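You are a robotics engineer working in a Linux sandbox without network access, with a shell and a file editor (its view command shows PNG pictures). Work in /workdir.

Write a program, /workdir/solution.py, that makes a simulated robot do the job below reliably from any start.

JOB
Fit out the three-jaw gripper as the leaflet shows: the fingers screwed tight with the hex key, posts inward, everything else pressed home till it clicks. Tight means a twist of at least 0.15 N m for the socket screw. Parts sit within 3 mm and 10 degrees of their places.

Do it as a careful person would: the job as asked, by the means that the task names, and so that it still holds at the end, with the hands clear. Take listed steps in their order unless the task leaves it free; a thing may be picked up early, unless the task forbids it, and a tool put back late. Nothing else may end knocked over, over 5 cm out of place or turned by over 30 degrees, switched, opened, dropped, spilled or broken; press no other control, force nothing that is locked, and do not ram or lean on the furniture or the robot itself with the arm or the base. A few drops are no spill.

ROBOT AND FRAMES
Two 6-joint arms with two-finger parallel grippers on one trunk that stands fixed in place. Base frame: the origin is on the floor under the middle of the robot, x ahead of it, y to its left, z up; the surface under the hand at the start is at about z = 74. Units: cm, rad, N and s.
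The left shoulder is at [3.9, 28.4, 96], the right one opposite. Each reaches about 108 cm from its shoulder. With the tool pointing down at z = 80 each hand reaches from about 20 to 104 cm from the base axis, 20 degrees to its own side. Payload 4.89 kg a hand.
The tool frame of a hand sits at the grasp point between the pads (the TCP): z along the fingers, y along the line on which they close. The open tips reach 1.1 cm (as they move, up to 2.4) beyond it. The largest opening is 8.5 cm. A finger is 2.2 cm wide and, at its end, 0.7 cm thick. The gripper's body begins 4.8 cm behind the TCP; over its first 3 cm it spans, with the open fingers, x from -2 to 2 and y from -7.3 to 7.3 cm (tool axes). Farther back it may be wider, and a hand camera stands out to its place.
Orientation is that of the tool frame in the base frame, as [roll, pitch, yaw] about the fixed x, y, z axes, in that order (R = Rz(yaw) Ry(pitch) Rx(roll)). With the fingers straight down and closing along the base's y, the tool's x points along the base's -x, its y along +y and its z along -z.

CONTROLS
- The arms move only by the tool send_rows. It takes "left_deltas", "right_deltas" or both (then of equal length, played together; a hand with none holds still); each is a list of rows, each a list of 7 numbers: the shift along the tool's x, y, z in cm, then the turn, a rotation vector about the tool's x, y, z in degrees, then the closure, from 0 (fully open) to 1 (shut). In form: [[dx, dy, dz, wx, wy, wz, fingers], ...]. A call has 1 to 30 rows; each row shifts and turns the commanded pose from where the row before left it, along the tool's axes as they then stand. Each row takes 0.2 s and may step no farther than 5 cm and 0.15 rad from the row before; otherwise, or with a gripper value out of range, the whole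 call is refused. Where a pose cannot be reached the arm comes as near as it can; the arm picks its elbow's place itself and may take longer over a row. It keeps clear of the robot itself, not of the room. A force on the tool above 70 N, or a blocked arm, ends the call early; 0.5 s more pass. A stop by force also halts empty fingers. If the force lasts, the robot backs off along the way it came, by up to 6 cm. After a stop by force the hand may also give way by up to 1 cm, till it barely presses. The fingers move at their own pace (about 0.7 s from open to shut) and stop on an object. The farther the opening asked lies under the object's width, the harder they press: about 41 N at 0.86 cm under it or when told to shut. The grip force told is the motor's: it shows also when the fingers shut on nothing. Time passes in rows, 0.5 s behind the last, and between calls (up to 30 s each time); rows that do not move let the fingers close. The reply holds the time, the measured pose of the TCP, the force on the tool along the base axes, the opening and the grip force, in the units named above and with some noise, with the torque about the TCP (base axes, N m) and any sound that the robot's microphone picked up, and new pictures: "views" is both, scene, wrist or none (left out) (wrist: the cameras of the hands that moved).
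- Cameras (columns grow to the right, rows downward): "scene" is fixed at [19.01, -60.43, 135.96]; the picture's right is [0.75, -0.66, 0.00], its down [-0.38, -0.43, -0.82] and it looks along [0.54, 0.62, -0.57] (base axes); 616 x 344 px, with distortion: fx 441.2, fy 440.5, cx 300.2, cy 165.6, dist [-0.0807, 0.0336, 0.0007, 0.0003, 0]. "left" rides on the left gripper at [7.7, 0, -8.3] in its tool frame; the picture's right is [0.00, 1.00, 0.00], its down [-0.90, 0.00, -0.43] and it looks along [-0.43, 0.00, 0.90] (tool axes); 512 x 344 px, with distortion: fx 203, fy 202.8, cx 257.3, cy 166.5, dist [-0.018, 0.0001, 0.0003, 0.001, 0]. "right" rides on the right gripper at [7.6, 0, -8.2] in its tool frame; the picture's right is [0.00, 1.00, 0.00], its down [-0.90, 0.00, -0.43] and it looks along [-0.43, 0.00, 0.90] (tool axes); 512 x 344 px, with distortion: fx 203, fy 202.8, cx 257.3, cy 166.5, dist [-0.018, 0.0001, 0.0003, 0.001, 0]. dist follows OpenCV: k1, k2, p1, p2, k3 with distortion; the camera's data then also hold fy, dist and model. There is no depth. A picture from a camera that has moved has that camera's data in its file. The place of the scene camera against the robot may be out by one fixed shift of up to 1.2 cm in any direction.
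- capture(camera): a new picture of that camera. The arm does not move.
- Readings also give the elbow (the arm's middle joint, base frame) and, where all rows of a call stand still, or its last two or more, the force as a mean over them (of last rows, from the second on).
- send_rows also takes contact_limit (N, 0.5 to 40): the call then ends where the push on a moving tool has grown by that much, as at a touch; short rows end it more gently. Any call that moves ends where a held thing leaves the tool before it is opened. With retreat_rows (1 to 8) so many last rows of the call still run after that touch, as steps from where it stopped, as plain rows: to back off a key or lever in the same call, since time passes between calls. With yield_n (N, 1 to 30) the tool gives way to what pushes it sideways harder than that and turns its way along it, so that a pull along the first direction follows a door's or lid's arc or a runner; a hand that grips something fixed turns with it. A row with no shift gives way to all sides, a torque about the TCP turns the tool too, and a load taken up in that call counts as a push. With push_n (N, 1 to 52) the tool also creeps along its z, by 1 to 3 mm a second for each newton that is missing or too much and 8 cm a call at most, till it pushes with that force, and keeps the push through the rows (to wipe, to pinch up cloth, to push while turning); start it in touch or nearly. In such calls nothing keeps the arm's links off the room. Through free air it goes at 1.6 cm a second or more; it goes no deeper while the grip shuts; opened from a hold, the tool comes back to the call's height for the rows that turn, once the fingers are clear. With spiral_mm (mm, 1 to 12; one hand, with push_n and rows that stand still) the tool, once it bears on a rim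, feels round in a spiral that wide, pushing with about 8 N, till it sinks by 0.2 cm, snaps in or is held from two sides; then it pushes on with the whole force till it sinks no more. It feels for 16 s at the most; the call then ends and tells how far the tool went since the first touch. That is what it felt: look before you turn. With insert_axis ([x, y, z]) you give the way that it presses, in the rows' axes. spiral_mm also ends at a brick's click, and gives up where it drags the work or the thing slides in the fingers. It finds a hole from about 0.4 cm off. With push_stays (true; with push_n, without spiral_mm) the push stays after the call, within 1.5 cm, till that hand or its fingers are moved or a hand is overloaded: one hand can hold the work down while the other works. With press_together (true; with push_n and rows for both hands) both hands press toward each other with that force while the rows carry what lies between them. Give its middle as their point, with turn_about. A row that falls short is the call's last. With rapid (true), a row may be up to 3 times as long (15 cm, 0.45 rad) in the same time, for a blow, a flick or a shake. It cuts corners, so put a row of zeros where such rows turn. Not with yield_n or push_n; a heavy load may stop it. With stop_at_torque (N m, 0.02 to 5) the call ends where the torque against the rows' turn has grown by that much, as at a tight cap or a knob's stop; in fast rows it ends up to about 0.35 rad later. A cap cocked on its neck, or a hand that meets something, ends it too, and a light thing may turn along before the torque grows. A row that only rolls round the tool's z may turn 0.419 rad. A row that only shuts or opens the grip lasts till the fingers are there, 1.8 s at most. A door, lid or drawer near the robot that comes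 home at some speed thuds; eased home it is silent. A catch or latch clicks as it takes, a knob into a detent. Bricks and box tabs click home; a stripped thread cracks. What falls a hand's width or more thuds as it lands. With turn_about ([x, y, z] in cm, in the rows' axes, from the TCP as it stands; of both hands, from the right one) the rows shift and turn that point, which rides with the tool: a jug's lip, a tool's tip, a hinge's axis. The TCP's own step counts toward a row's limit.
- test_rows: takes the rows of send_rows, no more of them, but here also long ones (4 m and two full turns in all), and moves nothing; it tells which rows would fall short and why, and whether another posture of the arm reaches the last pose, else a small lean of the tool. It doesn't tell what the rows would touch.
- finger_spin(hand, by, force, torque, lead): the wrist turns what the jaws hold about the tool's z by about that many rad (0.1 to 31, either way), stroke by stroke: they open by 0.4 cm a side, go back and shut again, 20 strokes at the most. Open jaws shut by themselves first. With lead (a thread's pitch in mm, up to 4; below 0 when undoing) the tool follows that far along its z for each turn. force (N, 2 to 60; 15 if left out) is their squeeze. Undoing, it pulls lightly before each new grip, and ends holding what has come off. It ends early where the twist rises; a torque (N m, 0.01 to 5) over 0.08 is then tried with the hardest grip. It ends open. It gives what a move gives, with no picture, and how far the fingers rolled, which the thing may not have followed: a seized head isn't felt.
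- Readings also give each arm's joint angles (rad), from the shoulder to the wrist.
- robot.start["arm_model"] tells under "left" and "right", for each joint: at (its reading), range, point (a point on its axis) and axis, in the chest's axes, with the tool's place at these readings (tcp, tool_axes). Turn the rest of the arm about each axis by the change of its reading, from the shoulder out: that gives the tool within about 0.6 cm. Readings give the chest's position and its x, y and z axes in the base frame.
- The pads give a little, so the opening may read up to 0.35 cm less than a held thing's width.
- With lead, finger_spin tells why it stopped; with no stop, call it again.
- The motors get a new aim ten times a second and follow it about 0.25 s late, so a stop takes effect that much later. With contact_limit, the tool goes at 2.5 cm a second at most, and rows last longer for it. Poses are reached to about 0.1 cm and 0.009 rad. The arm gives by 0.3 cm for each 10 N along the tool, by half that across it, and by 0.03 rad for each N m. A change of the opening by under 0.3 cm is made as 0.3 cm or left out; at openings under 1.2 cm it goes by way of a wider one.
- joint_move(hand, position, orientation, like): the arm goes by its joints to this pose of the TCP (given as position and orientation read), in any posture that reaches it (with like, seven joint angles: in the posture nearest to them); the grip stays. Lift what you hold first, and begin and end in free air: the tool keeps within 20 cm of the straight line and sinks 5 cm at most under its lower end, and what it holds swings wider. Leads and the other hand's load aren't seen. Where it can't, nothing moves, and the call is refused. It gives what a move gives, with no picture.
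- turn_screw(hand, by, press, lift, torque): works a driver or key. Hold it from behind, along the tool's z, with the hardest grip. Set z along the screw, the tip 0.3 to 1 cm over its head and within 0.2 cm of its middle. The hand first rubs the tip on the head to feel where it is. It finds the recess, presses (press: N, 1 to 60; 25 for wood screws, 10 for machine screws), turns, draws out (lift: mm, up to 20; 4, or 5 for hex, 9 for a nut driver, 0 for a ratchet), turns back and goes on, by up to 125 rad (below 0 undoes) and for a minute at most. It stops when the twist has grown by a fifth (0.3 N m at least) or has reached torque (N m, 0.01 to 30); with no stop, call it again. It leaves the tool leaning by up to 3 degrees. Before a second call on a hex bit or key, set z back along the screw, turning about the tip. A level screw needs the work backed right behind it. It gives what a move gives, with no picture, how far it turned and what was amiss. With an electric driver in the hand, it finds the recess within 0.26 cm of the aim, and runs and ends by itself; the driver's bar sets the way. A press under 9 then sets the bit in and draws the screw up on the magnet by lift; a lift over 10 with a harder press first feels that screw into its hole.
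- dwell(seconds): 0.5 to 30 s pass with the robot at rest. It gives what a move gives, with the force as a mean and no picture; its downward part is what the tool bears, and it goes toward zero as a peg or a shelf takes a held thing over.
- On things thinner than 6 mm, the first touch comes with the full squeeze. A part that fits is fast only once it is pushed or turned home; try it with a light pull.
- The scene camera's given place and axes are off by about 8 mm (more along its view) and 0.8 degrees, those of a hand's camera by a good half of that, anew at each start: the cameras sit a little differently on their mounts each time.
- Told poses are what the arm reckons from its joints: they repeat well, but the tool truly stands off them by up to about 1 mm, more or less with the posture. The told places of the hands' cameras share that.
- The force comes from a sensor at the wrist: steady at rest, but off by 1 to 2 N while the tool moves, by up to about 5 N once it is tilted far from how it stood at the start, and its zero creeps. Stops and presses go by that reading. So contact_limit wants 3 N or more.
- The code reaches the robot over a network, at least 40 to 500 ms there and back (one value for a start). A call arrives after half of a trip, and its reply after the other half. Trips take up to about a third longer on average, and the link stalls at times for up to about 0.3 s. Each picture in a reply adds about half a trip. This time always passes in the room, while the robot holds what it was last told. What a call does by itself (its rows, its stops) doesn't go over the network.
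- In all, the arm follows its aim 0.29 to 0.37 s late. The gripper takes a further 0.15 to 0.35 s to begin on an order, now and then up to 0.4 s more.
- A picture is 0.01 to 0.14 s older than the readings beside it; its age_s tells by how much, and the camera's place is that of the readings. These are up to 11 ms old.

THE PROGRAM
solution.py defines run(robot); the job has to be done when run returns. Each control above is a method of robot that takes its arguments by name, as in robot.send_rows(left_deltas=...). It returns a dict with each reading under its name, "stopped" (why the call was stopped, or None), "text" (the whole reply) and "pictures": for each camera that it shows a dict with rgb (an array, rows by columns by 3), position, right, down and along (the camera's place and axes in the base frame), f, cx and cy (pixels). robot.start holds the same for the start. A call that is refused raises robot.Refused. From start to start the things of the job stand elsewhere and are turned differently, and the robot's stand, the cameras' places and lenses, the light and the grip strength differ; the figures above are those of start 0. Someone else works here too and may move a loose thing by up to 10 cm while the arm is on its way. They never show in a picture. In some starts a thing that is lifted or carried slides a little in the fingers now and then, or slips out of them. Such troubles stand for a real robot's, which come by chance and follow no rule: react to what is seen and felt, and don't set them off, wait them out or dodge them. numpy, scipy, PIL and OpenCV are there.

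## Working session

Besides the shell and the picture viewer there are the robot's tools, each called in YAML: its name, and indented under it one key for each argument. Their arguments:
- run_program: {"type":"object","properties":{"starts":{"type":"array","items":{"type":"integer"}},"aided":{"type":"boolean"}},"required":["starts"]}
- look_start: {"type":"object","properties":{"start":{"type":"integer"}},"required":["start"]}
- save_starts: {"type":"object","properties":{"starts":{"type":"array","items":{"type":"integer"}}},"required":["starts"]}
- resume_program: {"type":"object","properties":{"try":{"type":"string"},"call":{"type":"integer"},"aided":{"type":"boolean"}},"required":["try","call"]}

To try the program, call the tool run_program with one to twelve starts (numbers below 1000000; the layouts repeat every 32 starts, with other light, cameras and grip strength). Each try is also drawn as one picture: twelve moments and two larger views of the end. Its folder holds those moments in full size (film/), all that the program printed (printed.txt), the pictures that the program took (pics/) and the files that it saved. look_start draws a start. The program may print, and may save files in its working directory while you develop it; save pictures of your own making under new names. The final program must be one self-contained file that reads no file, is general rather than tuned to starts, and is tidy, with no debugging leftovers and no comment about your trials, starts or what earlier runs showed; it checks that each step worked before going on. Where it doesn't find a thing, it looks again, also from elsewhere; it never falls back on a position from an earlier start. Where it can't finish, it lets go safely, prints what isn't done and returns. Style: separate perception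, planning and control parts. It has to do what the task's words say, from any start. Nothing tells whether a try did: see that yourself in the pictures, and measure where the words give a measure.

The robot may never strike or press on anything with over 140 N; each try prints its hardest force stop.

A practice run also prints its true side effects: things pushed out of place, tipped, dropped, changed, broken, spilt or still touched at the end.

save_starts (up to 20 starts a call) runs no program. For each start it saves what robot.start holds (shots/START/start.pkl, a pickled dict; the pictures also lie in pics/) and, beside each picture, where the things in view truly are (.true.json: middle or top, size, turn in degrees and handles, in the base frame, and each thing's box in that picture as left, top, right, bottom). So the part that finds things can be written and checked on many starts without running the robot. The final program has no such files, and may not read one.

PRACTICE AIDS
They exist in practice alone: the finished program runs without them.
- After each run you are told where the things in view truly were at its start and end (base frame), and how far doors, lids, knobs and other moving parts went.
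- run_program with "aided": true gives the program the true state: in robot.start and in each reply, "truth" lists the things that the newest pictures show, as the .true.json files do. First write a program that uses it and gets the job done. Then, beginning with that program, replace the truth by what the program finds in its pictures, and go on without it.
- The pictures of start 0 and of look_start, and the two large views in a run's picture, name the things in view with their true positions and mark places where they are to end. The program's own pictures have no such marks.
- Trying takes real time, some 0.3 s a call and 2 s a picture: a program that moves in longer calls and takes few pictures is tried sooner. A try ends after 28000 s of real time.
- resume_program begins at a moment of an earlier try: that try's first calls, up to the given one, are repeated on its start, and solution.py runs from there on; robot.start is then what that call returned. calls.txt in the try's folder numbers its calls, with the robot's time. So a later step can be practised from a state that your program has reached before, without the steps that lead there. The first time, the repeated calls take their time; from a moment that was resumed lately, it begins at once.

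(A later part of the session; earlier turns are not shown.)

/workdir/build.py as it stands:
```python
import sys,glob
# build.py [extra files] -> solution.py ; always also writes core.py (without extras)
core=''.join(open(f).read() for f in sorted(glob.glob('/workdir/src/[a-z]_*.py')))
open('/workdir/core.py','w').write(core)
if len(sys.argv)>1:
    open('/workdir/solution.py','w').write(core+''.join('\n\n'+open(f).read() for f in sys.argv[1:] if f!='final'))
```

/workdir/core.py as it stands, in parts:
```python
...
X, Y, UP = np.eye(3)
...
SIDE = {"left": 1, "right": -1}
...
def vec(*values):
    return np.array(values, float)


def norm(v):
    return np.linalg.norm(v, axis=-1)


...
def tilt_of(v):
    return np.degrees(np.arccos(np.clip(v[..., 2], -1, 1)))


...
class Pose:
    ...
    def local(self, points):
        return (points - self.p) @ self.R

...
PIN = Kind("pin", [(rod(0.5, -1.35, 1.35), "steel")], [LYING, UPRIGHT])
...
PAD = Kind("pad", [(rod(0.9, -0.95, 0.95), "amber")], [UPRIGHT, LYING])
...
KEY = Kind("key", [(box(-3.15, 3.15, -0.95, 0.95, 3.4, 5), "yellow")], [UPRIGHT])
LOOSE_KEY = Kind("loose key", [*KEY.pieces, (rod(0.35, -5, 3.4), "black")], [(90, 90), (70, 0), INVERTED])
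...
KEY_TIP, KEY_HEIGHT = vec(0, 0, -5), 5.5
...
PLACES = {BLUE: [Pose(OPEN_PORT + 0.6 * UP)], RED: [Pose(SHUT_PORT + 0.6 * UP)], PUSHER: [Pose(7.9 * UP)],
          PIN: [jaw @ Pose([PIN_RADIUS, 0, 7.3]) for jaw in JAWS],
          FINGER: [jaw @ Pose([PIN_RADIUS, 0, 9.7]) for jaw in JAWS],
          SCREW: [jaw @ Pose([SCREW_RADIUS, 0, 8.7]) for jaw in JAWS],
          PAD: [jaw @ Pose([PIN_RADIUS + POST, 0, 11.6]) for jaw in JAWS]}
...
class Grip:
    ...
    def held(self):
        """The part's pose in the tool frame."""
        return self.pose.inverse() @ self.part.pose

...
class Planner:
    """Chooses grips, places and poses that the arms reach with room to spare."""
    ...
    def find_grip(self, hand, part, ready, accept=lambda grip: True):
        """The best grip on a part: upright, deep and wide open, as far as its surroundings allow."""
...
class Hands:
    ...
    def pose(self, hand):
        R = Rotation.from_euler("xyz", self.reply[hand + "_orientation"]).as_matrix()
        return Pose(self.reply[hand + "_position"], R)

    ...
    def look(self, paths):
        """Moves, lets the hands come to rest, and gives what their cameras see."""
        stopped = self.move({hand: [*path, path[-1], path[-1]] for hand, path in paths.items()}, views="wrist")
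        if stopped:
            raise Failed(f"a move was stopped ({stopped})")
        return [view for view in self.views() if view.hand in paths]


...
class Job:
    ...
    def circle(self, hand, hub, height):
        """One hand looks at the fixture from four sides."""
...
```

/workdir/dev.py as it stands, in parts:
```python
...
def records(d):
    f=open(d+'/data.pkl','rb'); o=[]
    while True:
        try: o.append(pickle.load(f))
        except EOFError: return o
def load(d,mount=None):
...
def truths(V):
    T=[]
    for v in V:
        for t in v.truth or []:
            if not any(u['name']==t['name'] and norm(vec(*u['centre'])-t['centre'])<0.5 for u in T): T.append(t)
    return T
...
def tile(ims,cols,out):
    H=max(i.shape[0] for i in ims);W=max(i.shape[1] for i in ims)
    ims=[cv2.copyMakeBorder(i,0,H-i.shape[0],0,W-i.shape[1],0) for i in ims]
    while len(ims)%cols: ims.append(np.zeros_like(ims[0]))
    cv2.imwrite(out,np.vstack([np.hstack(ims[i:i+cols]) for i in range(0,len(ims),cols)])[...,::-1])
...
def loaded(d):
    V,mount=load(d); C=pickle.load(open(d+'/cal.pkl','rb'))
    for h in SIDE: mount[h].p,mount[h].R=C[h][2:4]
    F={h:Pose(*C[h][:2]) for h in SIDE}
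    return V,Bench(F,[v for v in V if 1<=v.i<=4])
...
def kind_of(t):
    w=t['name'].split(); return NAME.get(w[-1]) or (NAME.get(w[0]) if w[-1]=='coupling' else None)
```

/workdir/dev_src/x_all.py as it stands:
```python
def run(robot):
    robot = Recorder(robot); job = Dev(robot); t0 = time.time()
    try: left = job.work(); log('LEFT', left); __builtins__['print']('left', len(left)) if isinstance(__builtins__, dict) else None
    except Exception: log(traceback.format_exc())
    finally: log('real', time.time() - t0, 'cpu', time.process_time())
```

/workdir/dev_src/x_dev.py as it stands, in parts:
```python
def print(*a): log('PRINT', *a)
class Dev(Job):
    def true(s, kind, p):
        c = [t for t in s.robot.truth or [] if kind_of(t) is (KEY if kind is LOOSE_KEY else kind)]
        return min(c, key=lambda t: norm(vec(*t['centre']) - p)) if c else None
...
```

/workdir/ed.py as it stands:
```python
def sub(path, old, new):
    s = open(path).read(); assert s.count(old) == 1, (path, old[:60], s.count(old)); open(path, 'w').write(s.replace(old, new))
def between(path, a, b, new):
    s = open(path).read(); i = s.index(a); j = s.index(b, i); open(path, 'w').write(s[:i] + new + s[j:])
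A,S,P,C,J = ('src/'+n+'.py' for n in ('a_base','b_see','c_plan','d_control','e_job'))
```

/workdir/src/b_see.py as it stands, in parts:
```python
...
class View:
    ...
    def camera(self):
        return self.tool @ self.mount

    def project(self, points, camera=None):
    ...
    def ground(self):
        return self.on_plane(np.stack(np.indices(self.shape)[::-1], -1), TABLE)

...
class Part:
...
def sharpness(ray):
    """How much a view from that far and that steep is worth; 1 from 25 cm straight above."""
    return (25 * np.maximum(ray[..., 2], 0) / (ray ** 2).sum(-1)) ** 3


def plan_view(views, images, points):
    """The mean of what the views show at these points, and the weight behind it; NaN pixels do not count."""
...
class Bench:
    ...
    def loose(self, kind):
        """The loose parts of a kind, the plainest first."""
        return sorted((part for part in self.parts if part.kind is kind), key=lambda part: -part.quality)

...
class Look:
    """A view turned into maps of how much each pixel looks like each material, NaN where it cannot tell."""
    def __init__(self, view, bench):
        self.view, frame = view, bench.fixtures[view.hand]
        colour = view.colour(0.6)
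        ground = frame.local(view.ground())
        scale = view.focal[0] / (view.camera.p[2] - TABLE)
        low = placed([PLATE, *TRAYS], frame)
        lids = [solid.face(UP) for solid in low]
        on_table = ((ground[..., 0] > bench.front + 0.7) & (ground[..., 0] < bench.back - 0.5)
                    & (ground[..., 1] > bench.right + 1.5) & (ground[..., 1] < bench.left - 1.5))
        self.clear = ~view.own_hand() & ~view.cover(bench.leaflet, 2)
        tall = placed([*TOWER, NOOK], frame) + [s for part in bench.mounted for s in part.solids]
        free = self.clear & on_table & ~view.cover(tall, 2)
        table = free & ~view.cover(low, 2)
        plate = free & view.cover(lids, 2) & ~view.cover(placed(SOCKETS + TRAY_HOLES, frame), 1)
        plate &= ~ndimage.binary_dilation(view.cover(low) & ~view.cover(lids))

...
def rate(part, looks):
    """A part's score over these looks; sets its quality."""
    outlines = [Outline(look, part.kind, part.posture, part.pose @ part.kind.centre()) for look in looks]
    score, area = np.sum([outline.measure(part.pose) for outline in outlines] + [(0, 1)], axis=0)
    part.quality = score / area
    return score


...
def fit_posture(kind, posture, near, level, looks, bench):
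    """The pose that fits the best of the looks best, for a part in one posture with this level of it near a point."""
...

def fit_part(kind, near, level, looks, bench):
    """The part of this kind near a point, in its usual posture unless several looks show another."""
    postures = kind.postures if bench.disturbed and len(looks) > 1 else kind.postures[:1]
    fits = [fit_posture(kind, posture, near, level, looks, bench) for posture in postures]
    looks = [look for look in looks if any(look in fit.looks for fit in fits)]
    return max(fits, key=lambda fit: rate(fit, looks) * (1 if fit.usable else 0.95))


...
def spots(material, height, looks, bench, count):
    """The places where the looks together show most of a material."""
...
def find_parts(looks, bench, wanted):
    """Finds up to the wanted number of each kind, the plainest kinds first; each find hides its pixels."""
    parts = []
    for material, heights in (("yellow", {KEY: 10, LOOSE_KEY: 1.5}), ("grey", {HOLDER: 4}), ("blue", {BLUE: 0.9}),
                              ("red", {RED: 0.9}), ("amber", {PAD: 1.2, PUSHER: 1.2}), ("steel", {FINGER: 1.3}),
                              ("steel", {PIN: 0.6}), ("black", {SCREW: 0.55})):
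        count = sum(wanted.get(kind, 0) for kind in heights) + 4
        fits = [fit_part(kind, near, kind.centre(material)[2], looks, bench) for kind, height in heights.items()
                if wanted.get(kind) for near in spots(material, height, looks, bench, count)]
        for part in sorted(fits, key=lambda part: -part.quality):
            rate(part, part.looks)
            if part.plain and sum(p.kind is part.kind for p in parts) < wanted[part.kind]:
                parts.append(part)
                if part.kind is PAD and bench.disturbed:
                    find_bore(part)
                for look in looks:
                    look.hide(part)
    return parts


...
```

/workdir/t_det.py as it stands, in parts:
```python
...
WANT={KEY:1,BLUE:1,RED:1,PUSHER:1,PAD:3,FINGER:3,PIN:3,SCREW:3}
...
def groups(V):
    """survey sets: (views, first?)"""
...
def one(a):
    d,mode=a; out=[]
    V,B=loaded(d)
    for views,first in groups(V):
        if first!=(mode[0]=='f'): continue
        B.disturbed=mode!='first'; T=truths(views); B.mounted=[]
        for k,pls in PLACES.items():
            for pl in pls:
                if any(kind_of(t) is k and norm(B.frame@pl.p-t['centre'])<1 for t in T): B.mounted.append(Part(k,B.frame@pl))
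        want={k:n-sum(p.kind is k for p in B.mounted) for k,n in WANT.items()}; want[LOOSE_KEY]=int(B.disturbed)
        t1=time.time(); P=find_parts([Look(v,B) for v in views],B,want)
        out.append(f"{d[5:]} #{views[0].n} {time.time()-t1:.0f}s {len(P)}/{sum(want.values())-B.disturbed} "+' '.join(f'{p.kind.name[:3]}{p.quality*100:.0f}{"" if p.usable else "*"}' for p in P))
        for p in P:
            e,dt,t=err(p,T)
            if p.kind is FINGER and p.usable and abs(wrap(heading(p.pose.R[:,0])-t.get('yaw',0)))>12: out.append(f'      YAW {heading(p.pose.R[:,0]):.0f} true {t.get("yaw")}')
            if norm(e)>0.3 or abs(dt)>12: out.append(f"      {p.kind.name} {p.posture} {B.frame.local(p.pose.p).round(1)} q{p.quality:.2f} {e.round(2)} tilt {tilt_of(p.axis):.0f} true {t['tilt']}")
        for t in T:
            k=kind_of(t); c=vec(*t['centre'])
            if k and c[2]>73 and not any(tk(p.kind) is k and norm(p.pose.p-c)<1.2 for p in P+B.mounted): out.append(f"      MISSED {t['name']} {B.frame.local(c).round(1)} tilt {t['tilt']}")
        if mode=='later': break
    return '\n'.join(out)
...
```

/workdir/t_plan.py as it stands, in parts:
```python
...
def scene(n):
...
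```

View /workdir/v/a.png

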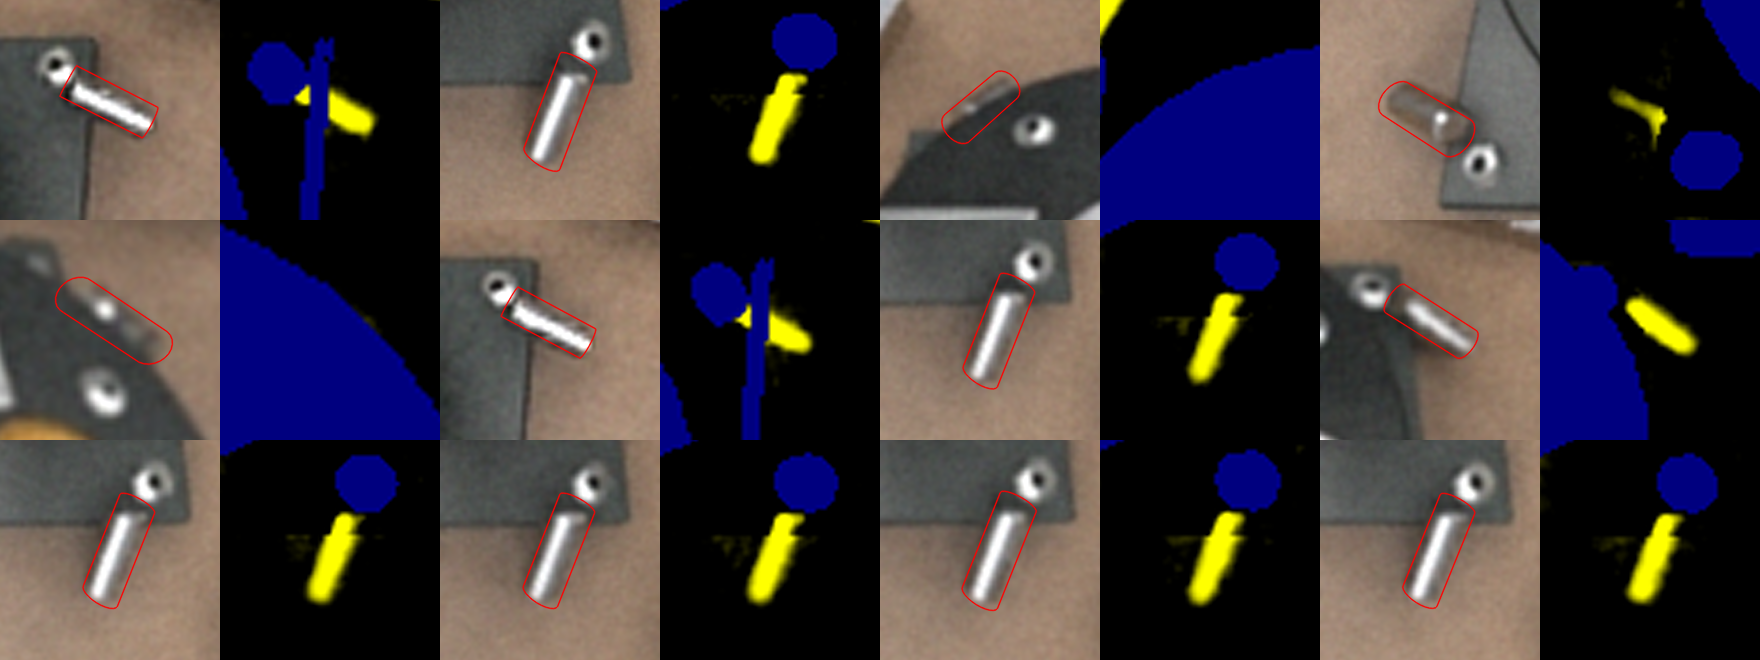

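```bash
cd /workdir && export OMP_NUM_THREADS=1 OPENBLAS_NUM_THREADS=1 && cat t_plan.py | head -50; cat > t_27b.py <<'EOF'
from t_det import *
d='runs/025_start27'
V,B=loaded(d); G=groups(V); start=records(d)[0][2]
views,first=G[2]; T=truths(views); B.disturbed=True
for k,pls in PLACES.items():
    for pl in pls:
        if any(kind_of(t) is k and norm(B.frame@pl.p-t['centre'])<1 for t in T): B.mounted.append(Part(k,B.frame@pl))
want={k:n-sum(p.kind is k for p in B.mounted) for k,n in WANT.items()}
B.parts=find_parts([Look(v,B) for v in views],B,want); B.key=B.loose(KEY)[0]
for p in B.parts: print(p.kind.name,B.frame.local(p.pose.p).round(1),p.posture)
pl=Planner(B,start); pin=B.loose(PIN)[0]
def show(g): return g and (g.hand,g.held.p.round(2),round(tilt_of(-g.pose.R[:,2])),g.width,round(g.opening,2))
for h in SIDE: print(h,show(pl.find_grip(h,pin,True)),show(pl.find_grip(h,pin,False)))
P0=B.parts; B.parts=[pin]
for h in SIDE: print('alone',h,show(pl.find_grip(h,pin,True)),show(pl.find_grip(h,pin,False)))
B.parts=P0
EOF
python3 t_27b.py
```

```text
from dev import *
from multiprocessing import Pool
ALL=pickle.load(open('allp.pkl','rb')); HUB=pickle.load(open('hubs.pkl','rb'))
LEAF=pickle.load(open('leaf.pkl','rb'))
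DET=pickle.load(open('det.pkl','rb'))
def scene(n):
    B=Bench.__new__(Bench); h=HUB[n]; h=vec(47.5+5*round((h[0]-47.5)/5),2+5*round((h[1]-2)/5),74)
    B.frame=Pose(h); B.fixtures={k:B.frame for k in SIDE}; B.front,B.back,B.left,B.right=-26.5,25,59.5,-60.5; B.mounted=[]; B.parts=[]; B.disturbed=False
    slab = box(0, 33, -21.5, 21.5, -0.8, 0.3).placed(Pose(R=turn(Y, -55)))
    B.leaflet=placed([slab, box(-0.2, 20, -22, 22, 0, 0.6)], B.frame@Pose([15,0,0]))
    if n in LEAF: B.leaflet=[Solid(Pose(p,R),h) for p,R,h in LEAF[n]]
    for name,L in ALL.items():
        k=kind_of({'name':name})
        for t in L if k else []:
            if t[0]!=n: continue
            if k.lies:
                p=resting(k,LYING,B,t[1],t[2],t[4]+180)
                if abs(p.p[2]-t[3])>0.15 or abs(t[5]-90)>15: p=Pose(t[1:4],turn(UP,t[4]+180)@turn(Y,t[5]))
            else: p=Pose(t[1:4],turn(UP,t[4]))
            B.parts.append(Part(k,p,0.5,k.postures[0]))
    if not B.loose(KEY):
        sol=[q for p in B.parts for q in p.solids]
        c=[B.frame@vec(x,y,1) for x in range(-18,6,2) for y in range(-38,-24,2)]
        c=max(c,key=lambda p:clearance(sol,p)); B.parts.append(Part(KEY,Pose(c+4.5*UP,turn(UP,n*40)),0.5))
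    B.key=B.loose(KEY)[0]
    return B,Planner(B,pickle.load(open(f'shots/{n}/start.pkl','rb')))
def ways(P,hand,a,b,gap,kind,held):
    w=P.low_way(hand,a,b,load_points(gap,kind,held)); bad=sum(P.arms[hand].spine(q) is None for q in w)
    return [(q@held).p[2]-TABLE for q in w],bad
def one(n):
    B,P=scene(n); t0=time.time(); out=[]; H=[]; M=[]
    for p in list(B.parts):
        if clearance(TOWER,B.frame.local(p.pose.p))<5:
            if P.stays_in_reach(p): continue
            g=P.any_grip(p); d=f'{p.kind.name[:3]}@{B.frame.local(p.pose.p).round(1)[:2]}'
            B.parts.remove(p)
            if g is None: out.append('EARLY '+d+f' yaw{heading(p.axis):.0f} NO GRIP'); continue
            q=P.lay_down_pose(g.hand,p.kind,g.held,g.opening); l=q@g.held; B.parts.append(Part(p.kind,resting(p.kind,p.posture,B,*l.p[:2],heading(l.R[:,2*p.kind.lies])),.5,p.posture))
            out.append('early '+d+f' lean{np.degrees(np.arccos(-g.pose.R[2,2])):.0f} w{g.width:.1f}+{g.opening-g.width:.1f}')
    for kind,places in PLACES.items():
        for place in places:
            c=[p for p in B.parts if p.kind is kind]
            if not c: out.append(kind.name+' missing'); B.mounted.append(Part(kind,B.frame@place)); continue
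            p=c[0]; t1=time.time()
            g=next(filter(None,(P.ready_grip(h,p,place) for h in P.hands_for(p))),None)
            d=f'{kind.name[:3]}@{B.frame.local(p.pose.p).round().astype(int)[:2]}'
            if g is None:
                g=P.any_grip(p); B.parts.remove(p)
                if g is None: out.append(d+' NO GRIP')
                else:
key [  3.8 -36.8   5.5] (0, 0)
pad [-7.8 11.6  0.9] (0, 0)
pad [9.2 6.  0.9] (0, 0)
pad [-18.1  -6.    0.9] (90, 0)
finger [  9.7 -10.9   2.3] (0, 0)
finger [ 24.  -46.7   0.9] (90, 90)
finger [  0.4 -18.2   2.3] (0, 0)
pin [ 23.7 -53.7   0.5] (90, 0)
screw [-20.5  25.    0.6] (90, 0)
screw [ 7.4 29.2  0.6] (90, 0)
screw [11.4 33.5  0.6] (90, 0)
left None None
right None None
alone left None None
alone right None None
```

```bash
cd /workdir && export OMP_NUM_THREADS=1 OPENBLAS_NUM_THREADS=1 && cat > t_c.py <<'EOF'
from t_det import *
ims=[]
for d in ('025_start27','023_start7','023_start20','025_start6'):
    V,B=loaded('runs/'+d); print(d,B.front,B.back,B.left,B.right)
    c=B.frame@vec(24,-48,0)
    v=max([v for v in V if v.tag in('bearings','search') and (np.abs(v.project(c)-[256,172])<[250,165]).all()],key=lambda v:sharpness(v.camera.p-c))
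    im=np.clip(v.rgb,0,255).astype('u1').copy()
    for pts in ([[B.back-0.5,y,0] for y in np.arange(B.right,0,2.)],[[x,B.right+1.5,0] for x in np.arange(-10,B.back,2.)]):
        cv2.polylines(im,[v.project(B.frame@np.array(pts)).round().astype('i4')],False,(255,0,0))
    cv2.circle(im,tuple(v.project(c).round().astype(int).tolist()),6,(0,255,0))
    ims.append(cv2.resize(im[::-1,::-1],None,fx=1.6,fy=1.6))
tile(ims,2,'v/a.png')
import json
mx=[]
for f in glob.glob('shots/*/pics/*scene.true.json')+glob.glob('shots/*/pics/*.true.json'): pass
ALL=pickle.load(open('allp.pkl','rb')); HUB=pickle.load(open('hubs.pkl','rb'))
for name,L in ALL.items():
    q=np.array([[t[1]-HUB[t[0]][0],t[2]-HUB[t[0]][1]] for t in L]); print(name,len(q),q.min(0).round(1),q.max(0).round(1))
EOF
python3 t_c.py
```

```text
025_start27 -26.5 25.0 60.0 -60.0
023_start7 -26.5 25.0 60.0 -60.5
023_start20 -26.5 25.0 60.0 -60.5
025_start6 -26.5 25.5 60.0 -60.5
gripper finger 96 [-21.3 -38.6] [14.8 11. ]
brass pusher 32 [-22. -21.] [14.8 38.8]
blue air coupling 32 [-22.4 -15.2] [14.5 40.5]
red air coupling 32 [-21.9  -5.1] [17.8 38.2]
dowel pin 96 [-22.2 -16.4] [16.1 38.9]
socket screw 96 [-23.1 -17. ] [18.9 40.3]
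orange finger pad 96 [-22.7 -39.3] [18.9 14.1]
tee-handle hex key 20 [-14.9 -38.9] [  6.1 -21.7]
screw holder 7 [ 0.9 21.5] [ 2.1 22. ]
gripper leaflet 3 [25.7 -1.1] [26.9  0.3]
coupling holder 2 [-9.6 23.8] [-9.5 23.8]
```

View /workdir/v/a.png

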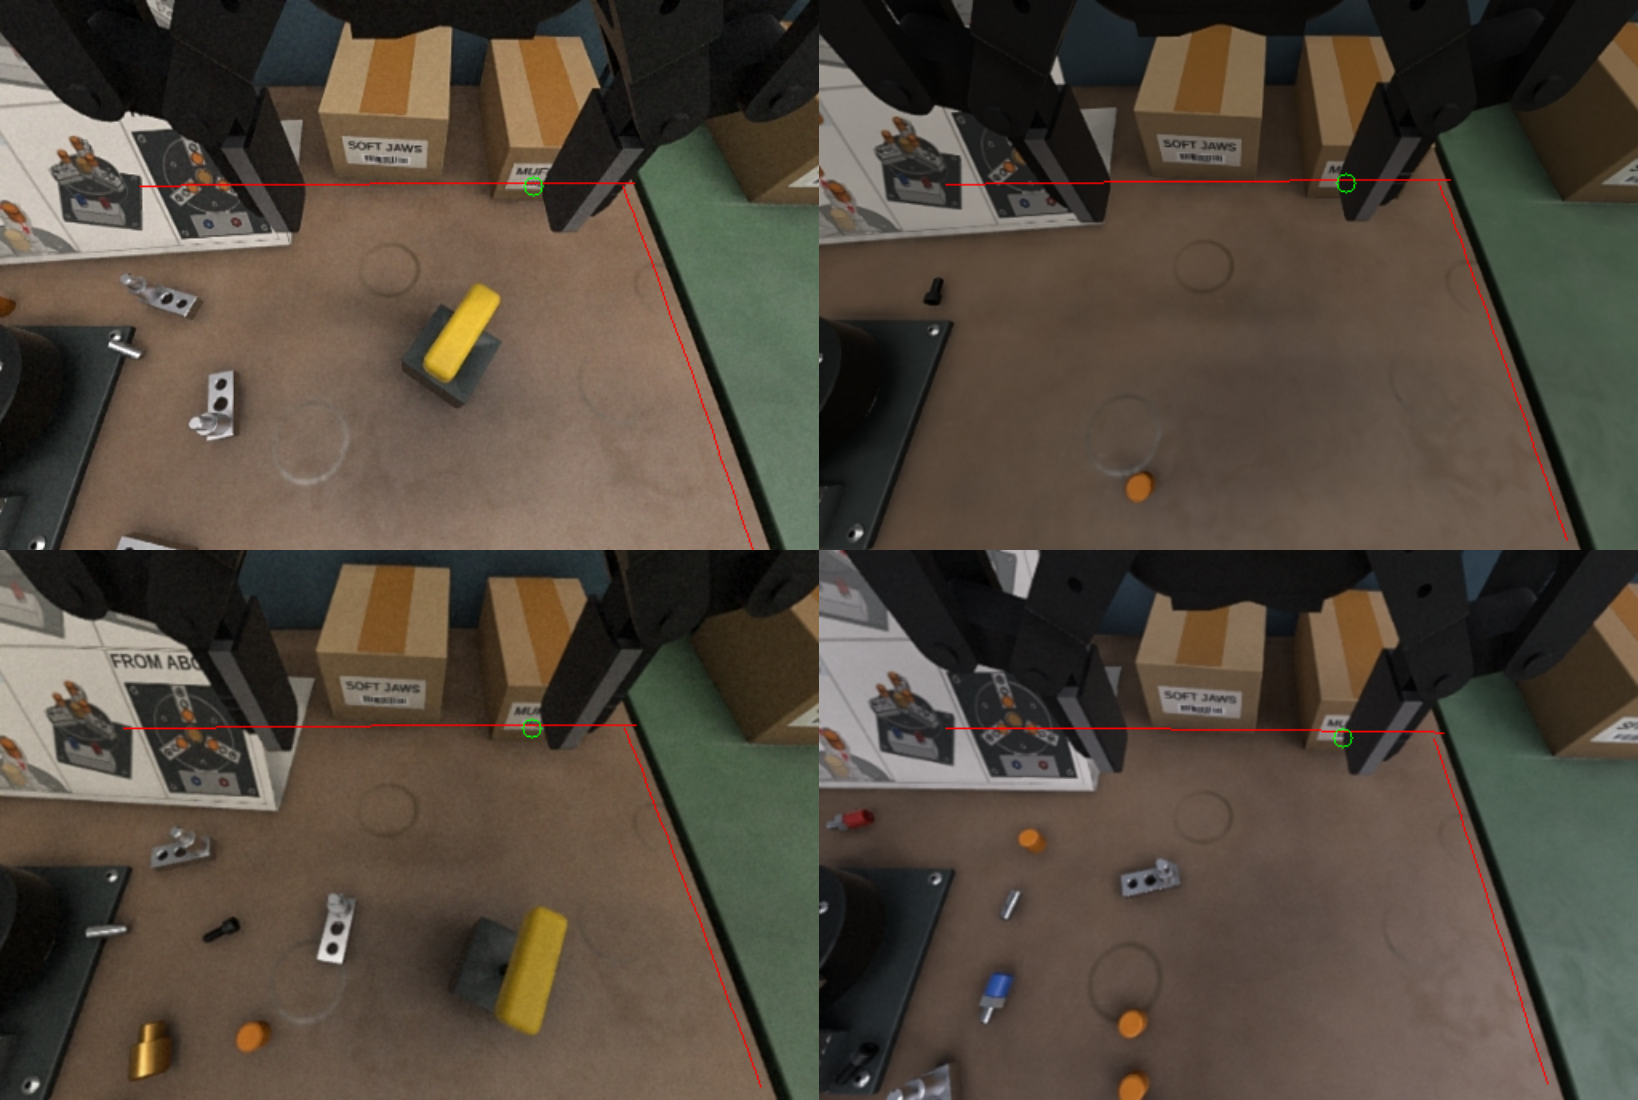

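```bash
cd /workdir && export OMP_NUM_THREADS=1 OPENBLAS_NUM_THREADS=1 && python3 - <<'EOF'
from ed import *
sub(S, "(ground[..., 0] < bench.back - 0.5)", "(ground[..., 0] < bench.back - 3)")
sub(S, '''    return max(fits, key=lambda fit: rate(fit, looks) * (1 if fit.usable else 0.95))
''', '''    return max(fits, key=lambda fit: rate(fit, looks) * likelihood(fit, looks))
''')
sub(S, '''def fit_part(kind, near''', '''def likelihood(part, looks):
    """A weight for a part's posture. The key's handle looks alike in all of them, so there the shaft decides."""
    if part.kind is not LOOSE_KEY:
        return 1.0 if part.usable else 0.95
    shaft = part.pose @ np.linspace(KEY_TIP, UP, 12)
    return 0.2 + plan_view([look.view for look in looks], [look.maps["black"] for look in looks], shaft)[0].mean()


def fit_part(kind, near''')
EOF
python3 build.py; sed -i "s/        if mode=='later': break/        if mode=='later' and len(out)>0 and sum(not o.startswith(' ') for o in out)>=2: break/" t_det.py; nohup python3 t_det.py later '025_*' '024_*' > later.txt 2>&1 &
sleep 500; cat /workdir/later.txt
```

```text
025_start0 #44 26s 16/16 key52 blu26 red43 pus59 pad59 pad58 pad57 fin47 fin46 fin40 pin41 pin38 pin35 scr36 scr35 scr30
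025_start0 #227 20s 11/11 key53 pad60 pad58 pad57 fin48 fin46 fin40 pin44 scr36 scr35 scr30
025_start11 #23 27s 16/16 key52 blu36 red43 pad62 pad61 pad61 pus59 fin55 fin50 fin48 pin42 pin41 pin33 scr44 scr39 scr39
025_start11 #65 26s 15/15 key53 red48 pad61 pad61 pad61 pus59 fin55 fin52 fin47 pin42 pin41 pin32 scr45 scr40 scr40
025_start16 #807 7s 4/4 loo42 pad58 pad57 pad56
      loose key (90, 90) [ 13.6 -17.3   1. ] q0.42 [ 4.17 -0.92 -4.05] tilt 90 true 180
      MISSED tee-handle hex key [  9.4 -16.3   5. ] tilt 180
025_start16 #823 7s 4/4 loo42* pad58 pad58 pad55
025_start21 #104 22s 14/14 key57 pad60 pad58 pad55 pus47 fin49 fin46 fin43 pin49 pin46 pin44 scr36 scr36 scr34
025_start21 #145 19s 13/13 key55 pad59 pad58 pad55 fin49 fin47 fin43 pin51 pin47 pin44 scr37 scr35 scr33
025_start27 #158 20s 13/13 key54 pad61 pad59 pad59 fin57 fin54 fin51 pin49 pin40 pin16 scr38 scr29 scr34
025_start27 #232 48s 11/11 key57 pad64 pad64 pad55* fin61 fin51 fin44 pin28 scr39 scr38 scr25
      pad (90, 0) [-18.1  -6.    0.9] q0.55 [-0.04  0.03 -0.  ] tilt 90 true 0
025_start28 #33 27s 16/16 key57 blu32 red42 pad60 pad59 pad58 pus54 fin53 fin52 fin46 pin41 pin40 pin39 scr42 scr41 scr31
      red coupling (90, 0) [ 5.9 31.6  1. ] q0.42 [-0.21  0.03  0.25] tilt 90 true 90
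025_start29 #229 18s 12/12 key43 pad59 pad57 pad56 fin55 fin54 fin52 pin44 pin30 scr36 scr36 scr35
025_start29 #630 7s 4/4 key40 pad58 pad57 pad47*
025_start30 #410 7s 4/4 key51 pad58 pad53 pad51*
      pad (90, 0) [-22.6 -13.9   0.9] q0.51 [ 0.02  0.05 -0.  ] tilt 90 true 0
025_start30 #502 7s 4/4 key51 pad58 pad54 pad52*
      key (0, 0) [ -4.1 -25.5   5.5] q0.51 [ 0.34 -0.12  0.  ] tilt 0 true 3
      pad (90, 0) [-22.6 -13.9   0.9] q0.52 [ 0.03  0.02 -0.  ] tilt 90 true 0
025_start7 #245 8s 7/7 key51 pad60 pad60 pad57 scr45 scr38 scr37
025_start8 #214 17s 11/11 key47 pad58 pad58 pad58 fin50 fin45 fin32 pin31 scr39 scr40 scr35
025_start8 #342 26s 6/16 key50 pad58 pad57 pad57 scr35 scr34*
      key (0, 0) [ -1.9 -22.1   5.5] q0.50 [9. 9. 9.] tilt 0 true -1
      pad (0, 0) [-19.5  -2.    0.9] q0.58 [9. 9. 9.] tilt 0 true -1
      pad (0, 0) [ 12.5 -25.3   0.9] q0.57 [9. 9. 9.] tilt 0 true -1
      pad (0, 0) [ -9.6 -21.7   0.9] q0.57 [9. 9. 9.] tilt 0 true -1
      screw (90, 0) [-14.1  17.9   0.6] q0.35 [9. 9. 9.] tilt 83 true -1
      screw (180, 0) [-19.3   9.7   1.4] q0.34 [9. 9. 9.] tilt 180 true -1
025_start9 #290 7s 6/6 key56 pad60 pad59 pad57 scr36 scr26*
025_start9 #381 8s 5/5 key56 pad60 pad60 pad55 scr30*
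024_start1 #117 28s 15/16 loo35* blu37 red34 pus59 pad58 pad56* pad40* fin51 fin49* pin42 pin39 pin39 scr36 scr35 scr31
      pad (90, 0) [-16.4  20.6   0.9] q0.40 [-0.01 -0.12 -0.3 ] tilt 90 true 135
024_start12 #118 25s 15/16 loo49 red48 pus57 pad56 pad48* pad39* fin61* fin54* fin45* pin48 pin44 pin43 scr39 scr35 scr23
      finger (90, -90) [  3.3 -10.9   1.2] q0.61 [ 0.01 -0.11  0.31] tilt 95 true 96
024_start13 #116 26s 16/16 loo36 blu36 red43 pad61 pad58* pus57 pad58* fin52* fin50* fin40* pin39 pin35 pin35 scr43 scr40 scr38
024_start18 #116 22s 14/16 loo51 red47 pad60* pus60 pad35* fin58* fin54 fin53* pin38 pin36 pin31 scr39 scr38 scr34*
      loose key (90, 90) [ -2.2 -48.3   0.9] q0.51 [9. 9. 9.] tilt 90 true -1
      MISSED orange finger pad [ 23.2 -34.3   0.9] tilt 90
024_start19 #122 26s 15/16 blu34 red43 pus57 pad56* pad55* pad54* fin54* fin46* fin46* pin37 pin36 pin36 scr41 scr37 scr36
024_start3 #108 25s 15/16 loo45* blu36 red40 pad59* pad59 pus57* fin56* fin52* fin51 pin43 pin42 pin12* scr41 scr40 scr40
      pin (0, 0) [ -2.4 -38.1   1.3] q0.12 [-11.89 -63.6    0.85] tilt 0 true 90
024_start4 #112 22s 15/16 loo36 red34* pad56* pad55* pus54 pad52 fin49* fin43* fin23 pin39 pin34 pin29 scr37 scr35 scr35
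024_start5 #115 27s 16/16 loo36 blu36 red44 pad60 pus59 pad54* pad54* fin48* fin41* fin29* pin34 pin32 pin27 scr40 scr36 scr13
      loose key (90, 90) [-10.5  -6.3   2.2] q0.36 [-0.3   0.14 -0.04] tilt 95 true 97
      screw (90, 0) [-14.6 -37.    0.6] q0.13 [  2.44 -22.27   0.07] tilt 83 true 81
```

```bash
cd /workdir && export OMP_NUM_THREADS=1 OPENBLAS_NUM_THREADS=1 && cat > t_pad.py <<'EOF'
from t_det import *
def one(d):
    V,B=loaded(d); B.disturbed=True; out=[]; seen=[]
    for views,first in groups(V)[:4]:
        T=truths(views); L=None
        for t in T:
            c=vec(*t['centre'])
            if kind_of(t) is not PAD or c[2]>78 or c[2]<73: continue
            if t['tilt']<10 and sum(norm(c-s)<0.5 for s in seen)>1: continue
            seen.append(c); L=L or [Look(v,B) for v in views]
            fits=[fit_posture(PAD,post,c+vec(.1,.1,0),0,L,B) for post in PAD.postures]
            LL=[l for l in L if any(l in f.looks for f in fits)]
            r=[rate(f,LL) for f in fits]
            out.append((d[5:],views[0].n,B.frame.local(c).round(1).tolist(),t['tilt'],round(r[1]/r[0],3),len(LL)))
    return out
if __name__=='__main__':
    cv2.setNumThreads(1); O=[]
    with Pool(2) as p:
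        for o in p.imap(one,sorted(glob.glob('runs/02[45]_*'))): O+=o
    up=[o for o in O if o[3]<10 or o[3]>170]; ly=[o for o in O if 70<o[3]<110]
    print('up',len(up),np.quantile([o[4] for o in up],[.1,.5,.9,.97,1]).round(2)); [print(o) for o in sorted(up,key=lambda o:-o[4])[:12]]
    print('lying',len(ly),np.quantile([o[4] for o in ly],[0,.1,.5,.9]).round(2)); [print(o) for o in sorted(ly,key=lambda o:o[4])[:12]]
EOF
timeout 570 python3 t_pad.py
```

```text
up 108 [0.79 0.87 1.   1.03 1.08]
('025_start30', 1, [-22.7, -14.0, 0.9], 0, np.float64(1.078), 3)
('025_start27', 232, [-18.0, -6.0, 0.9], 0, np.float64(1.058), 8)
('024_start18', 1, [-19.8, -27.2, 0.9], 0, np.float64(1.037), 2)
('025_start21', 1, [-16.8, -14.4, 0.9], 0, np.float64(1.032), 3)
('025_start7', 1, [-19.2, -14.2, 0.9], 0, np.float64(1.029), 4)
('024_start3', 1, [-17.3, -17.2, 0.9], 0, np.float64(1.028), 3)
('025_start7', 245, [-19.2, -14.2, 0.9], 0, np.float64(1.008), 4)
('025_start9', 1, [-16.5, -16.0, 0.9], 0, np.float64(1.006), 3)
('025_start9', 290, [-16.5, -16.0, 0.9], 0, np.float64(1.004), 3)
('025_start6', 1, [-5.4, -26.7, 0.9], 0, np.float64(1.003), 5)
('025_start16', 807, [-14.5, -28.0, 0.9], 0, np.float64(1.001), 2)
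('024_start4', 112, [-16.7, 24.6, 0.9], 0, np.float64(1.0), 2)
lying 13 [nan nan nan nan]
('024_start18', 116, [-26.1, 2.5, 0.9], 89, np.float64(1.078), 5)
('024_start12', 118, [2.6, -16.9, 0.9], 90, np.float64(1.132), 6)
('024_start4', 112, [2.7, -27.0, 0.9], 90, np.float64(1.194), 6)
('024_start19', 122, [10.5, -31.4, 0.9], 90, np.float64(1.212), 4)
('024_start5', 115, [-4.9, -48.2, 0.9], 90, np.float64(1.267), 2)
('024_start1', 117, [-11.1, -8.9, 0.9], 90, np.float64(1.269), 6)
('024_start3', 108, [-3.2, -21.5, 0.9], 90, np.float64(1.278), 6)
('024_start18', 116, [-6.7, -15.0, 0.9], 90, np.float64(1.279), 7)
('024_start13', 116, [3.4, -26.4, 0.9], 90, np.float64(1.288), 6)
('024_start4', 112, [-23.1, 4.2, 0.9], 90, np.float64(1.333), 6)
('024_start19', 122, [-16.4, -16.3, 0.9], 90, np.float64(1.339), 3)
('024_start13', 116, [-16.6, -13.8, 0.9], 90, np.float64(1.409), 4)/workdir/t_pad.py:14: RuntimeWarning: invalid value encountered in scalar divide
  out.append((d[5:],views[0].n,B.frame.local(c).round(1).tolist(),t['tilt'],round(r[1]/r[0],3),len(LL)))
```

```bash
cd /workdir && export OMP_NUM_THREADS=1 OPENBLAS_NUM_THREADS=1 && python3 - <<'EOF'
from t_det import *
V,B=loaded('runs/025_start16'); B.disturbed=True
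views=[g for g,f in groups(V) if g[0].n==807][0]; L=[Look(v,B) for v in views]
for near in spots('yellow',1.5,L,B,5):
    print(B.frame.local(near).round(1))
    fits=[fit_posture(LOOSE_KEY,post,near,4.2,L,B) for post in LOOSE_KEY.postures]
    LL=[l for l in L if any(l in f.looks for f in fits)]
    for f in fits: print('  ',f.posture,round(rate(f,LL),1),round(f.quality,2),B.frame.local(f.pose.p).round(1),round(likelihood(f,LL),2))
EOF
```

```text
[  9.5 -15.4   1.5]
   (90, 90) 54.0 0.43 [ 13.6 -17.2   1. ] 0.38
   (70, 0) -0.9 -0.01 [  5.9 -17.4   2. ] 0.2
   (180, 0) 56.3 0.4 [  9.5 -16.5   5. ] 0.8
[  8.8 -18.7   1.5]
   (90, 90) 45.5 0.44 [ 13.6 -17.3   1. ] 0.4
   (70, 0) -5.2 -0.05 [  9.6 -20.    2. ] 0.32
   (180, 0) 45.5 0.41 [  9.6 -16.5   5. ] 0.81
[ 10.8 -17.8   1.5]
   (90, 90) 53.3 0.43 [ 13.6 -17.3   1. ] 0.37
   (70, 0) -0.3 -0.04 [ 18.2 -19.1   2. ] 0.33
   (180, 0) 55.8 0.41 [  9.6 -16.4   5. ] 0.81
[  7.1 -17.1   1.5]
   (90, 90) 36.1 0.28 [  5.4 -15.5   1. ] 0.2
   (70, 0) -5.3 -0.05 [  9.6 -19.8   2. ] 0.31
   (180, 0) -15.1 -0.13 [  7.8 -17.    5. ] 0.2
[ 11.  -13.    1.5]
   (90, 90) 49.2 0.43 [ 13.6 -17.3   1. ] 0.37
   (70, 0) 0.0 0.0 [ 17.2 -13.5   2. ] 0.2
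   (180, 0) -3.3 -0.03 [ 10.8 -13.3   5. ] 0.2
```

```bash
cd /workdir && export OMP_NUM_THREADS=1 OPENBLAS_NUM_THREADS=1 && python3 - <<'EOF'
from ed import *
between(S, 'def likelihood(', 'def fit_part(', '''def likelihood(part):
    """A weight for a part's posture. The key's handle looks alike in all of them, so there the shaft decides."""
    if part.kind is LOOSE_KEY:
        views, images = [look.view for look in part.looks], [look.maps["black"] for look in part.looks]
        return 0.6 + plan_view(views, images, part.pose @ np.linspace(KEY_TIP, UP, 12))[0].mean()
    return 1.0 if part.usable else 0.91 if part.kind is PAD else 0.95


''')
sub(S, "likelihood(fit, looks))", "likelihood(fit))")
sub(S, "for part in sorted(fits, key=lambda part: -part.quality):", "for part in sorted(fits, key=lambda part: -part.quality * likelihood(part)):")
EOF
python3 build.py dev_src/x_rec.py dev_src/x_dev.py dev_src/x_all.py; python3 t_det.py later '025_start16' '025_start30' '024_start1' '024_start4'; nohup python3 t_det.py first '023_*' '024_*' '025_*' > first.txt 2>&1 &
```

```text
025_start16 #807 7s 4/4 loo41* pad58 pad57 pad56
025_start16 #823 7s 4/4 loo42* pad58 pad58 pad55
025_start30 #410 6s 4/4 key51 pad58 pad53 pad51
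025_start30 #502 7s 4/4 key51 pad58 pad54 pad51
      key (0, 0) [ -4.1 -25.5   5.5] q0.51 [ 0.34 -0.12  0.  ] tilt 0 true 3
024_start1 #117 27s 15/16 loo35* blu37 red34 pus59 pad58 pad56* pad40* fin51 fin49* pin42 pin39 pin39 scr36 scr35 scr31
      pad (90, 0) [-16.4  20.6   0.9] q0.40 [-0.01 -0.12 -0.3 ] tilt 90 true 135
024_start4 #112 21s 15/16 loo36 red34* pus54 pad52 pad56* pad55* fin49* fin43* fin23 pin39 pin34 pin29 scr37 scr35 scr35
```

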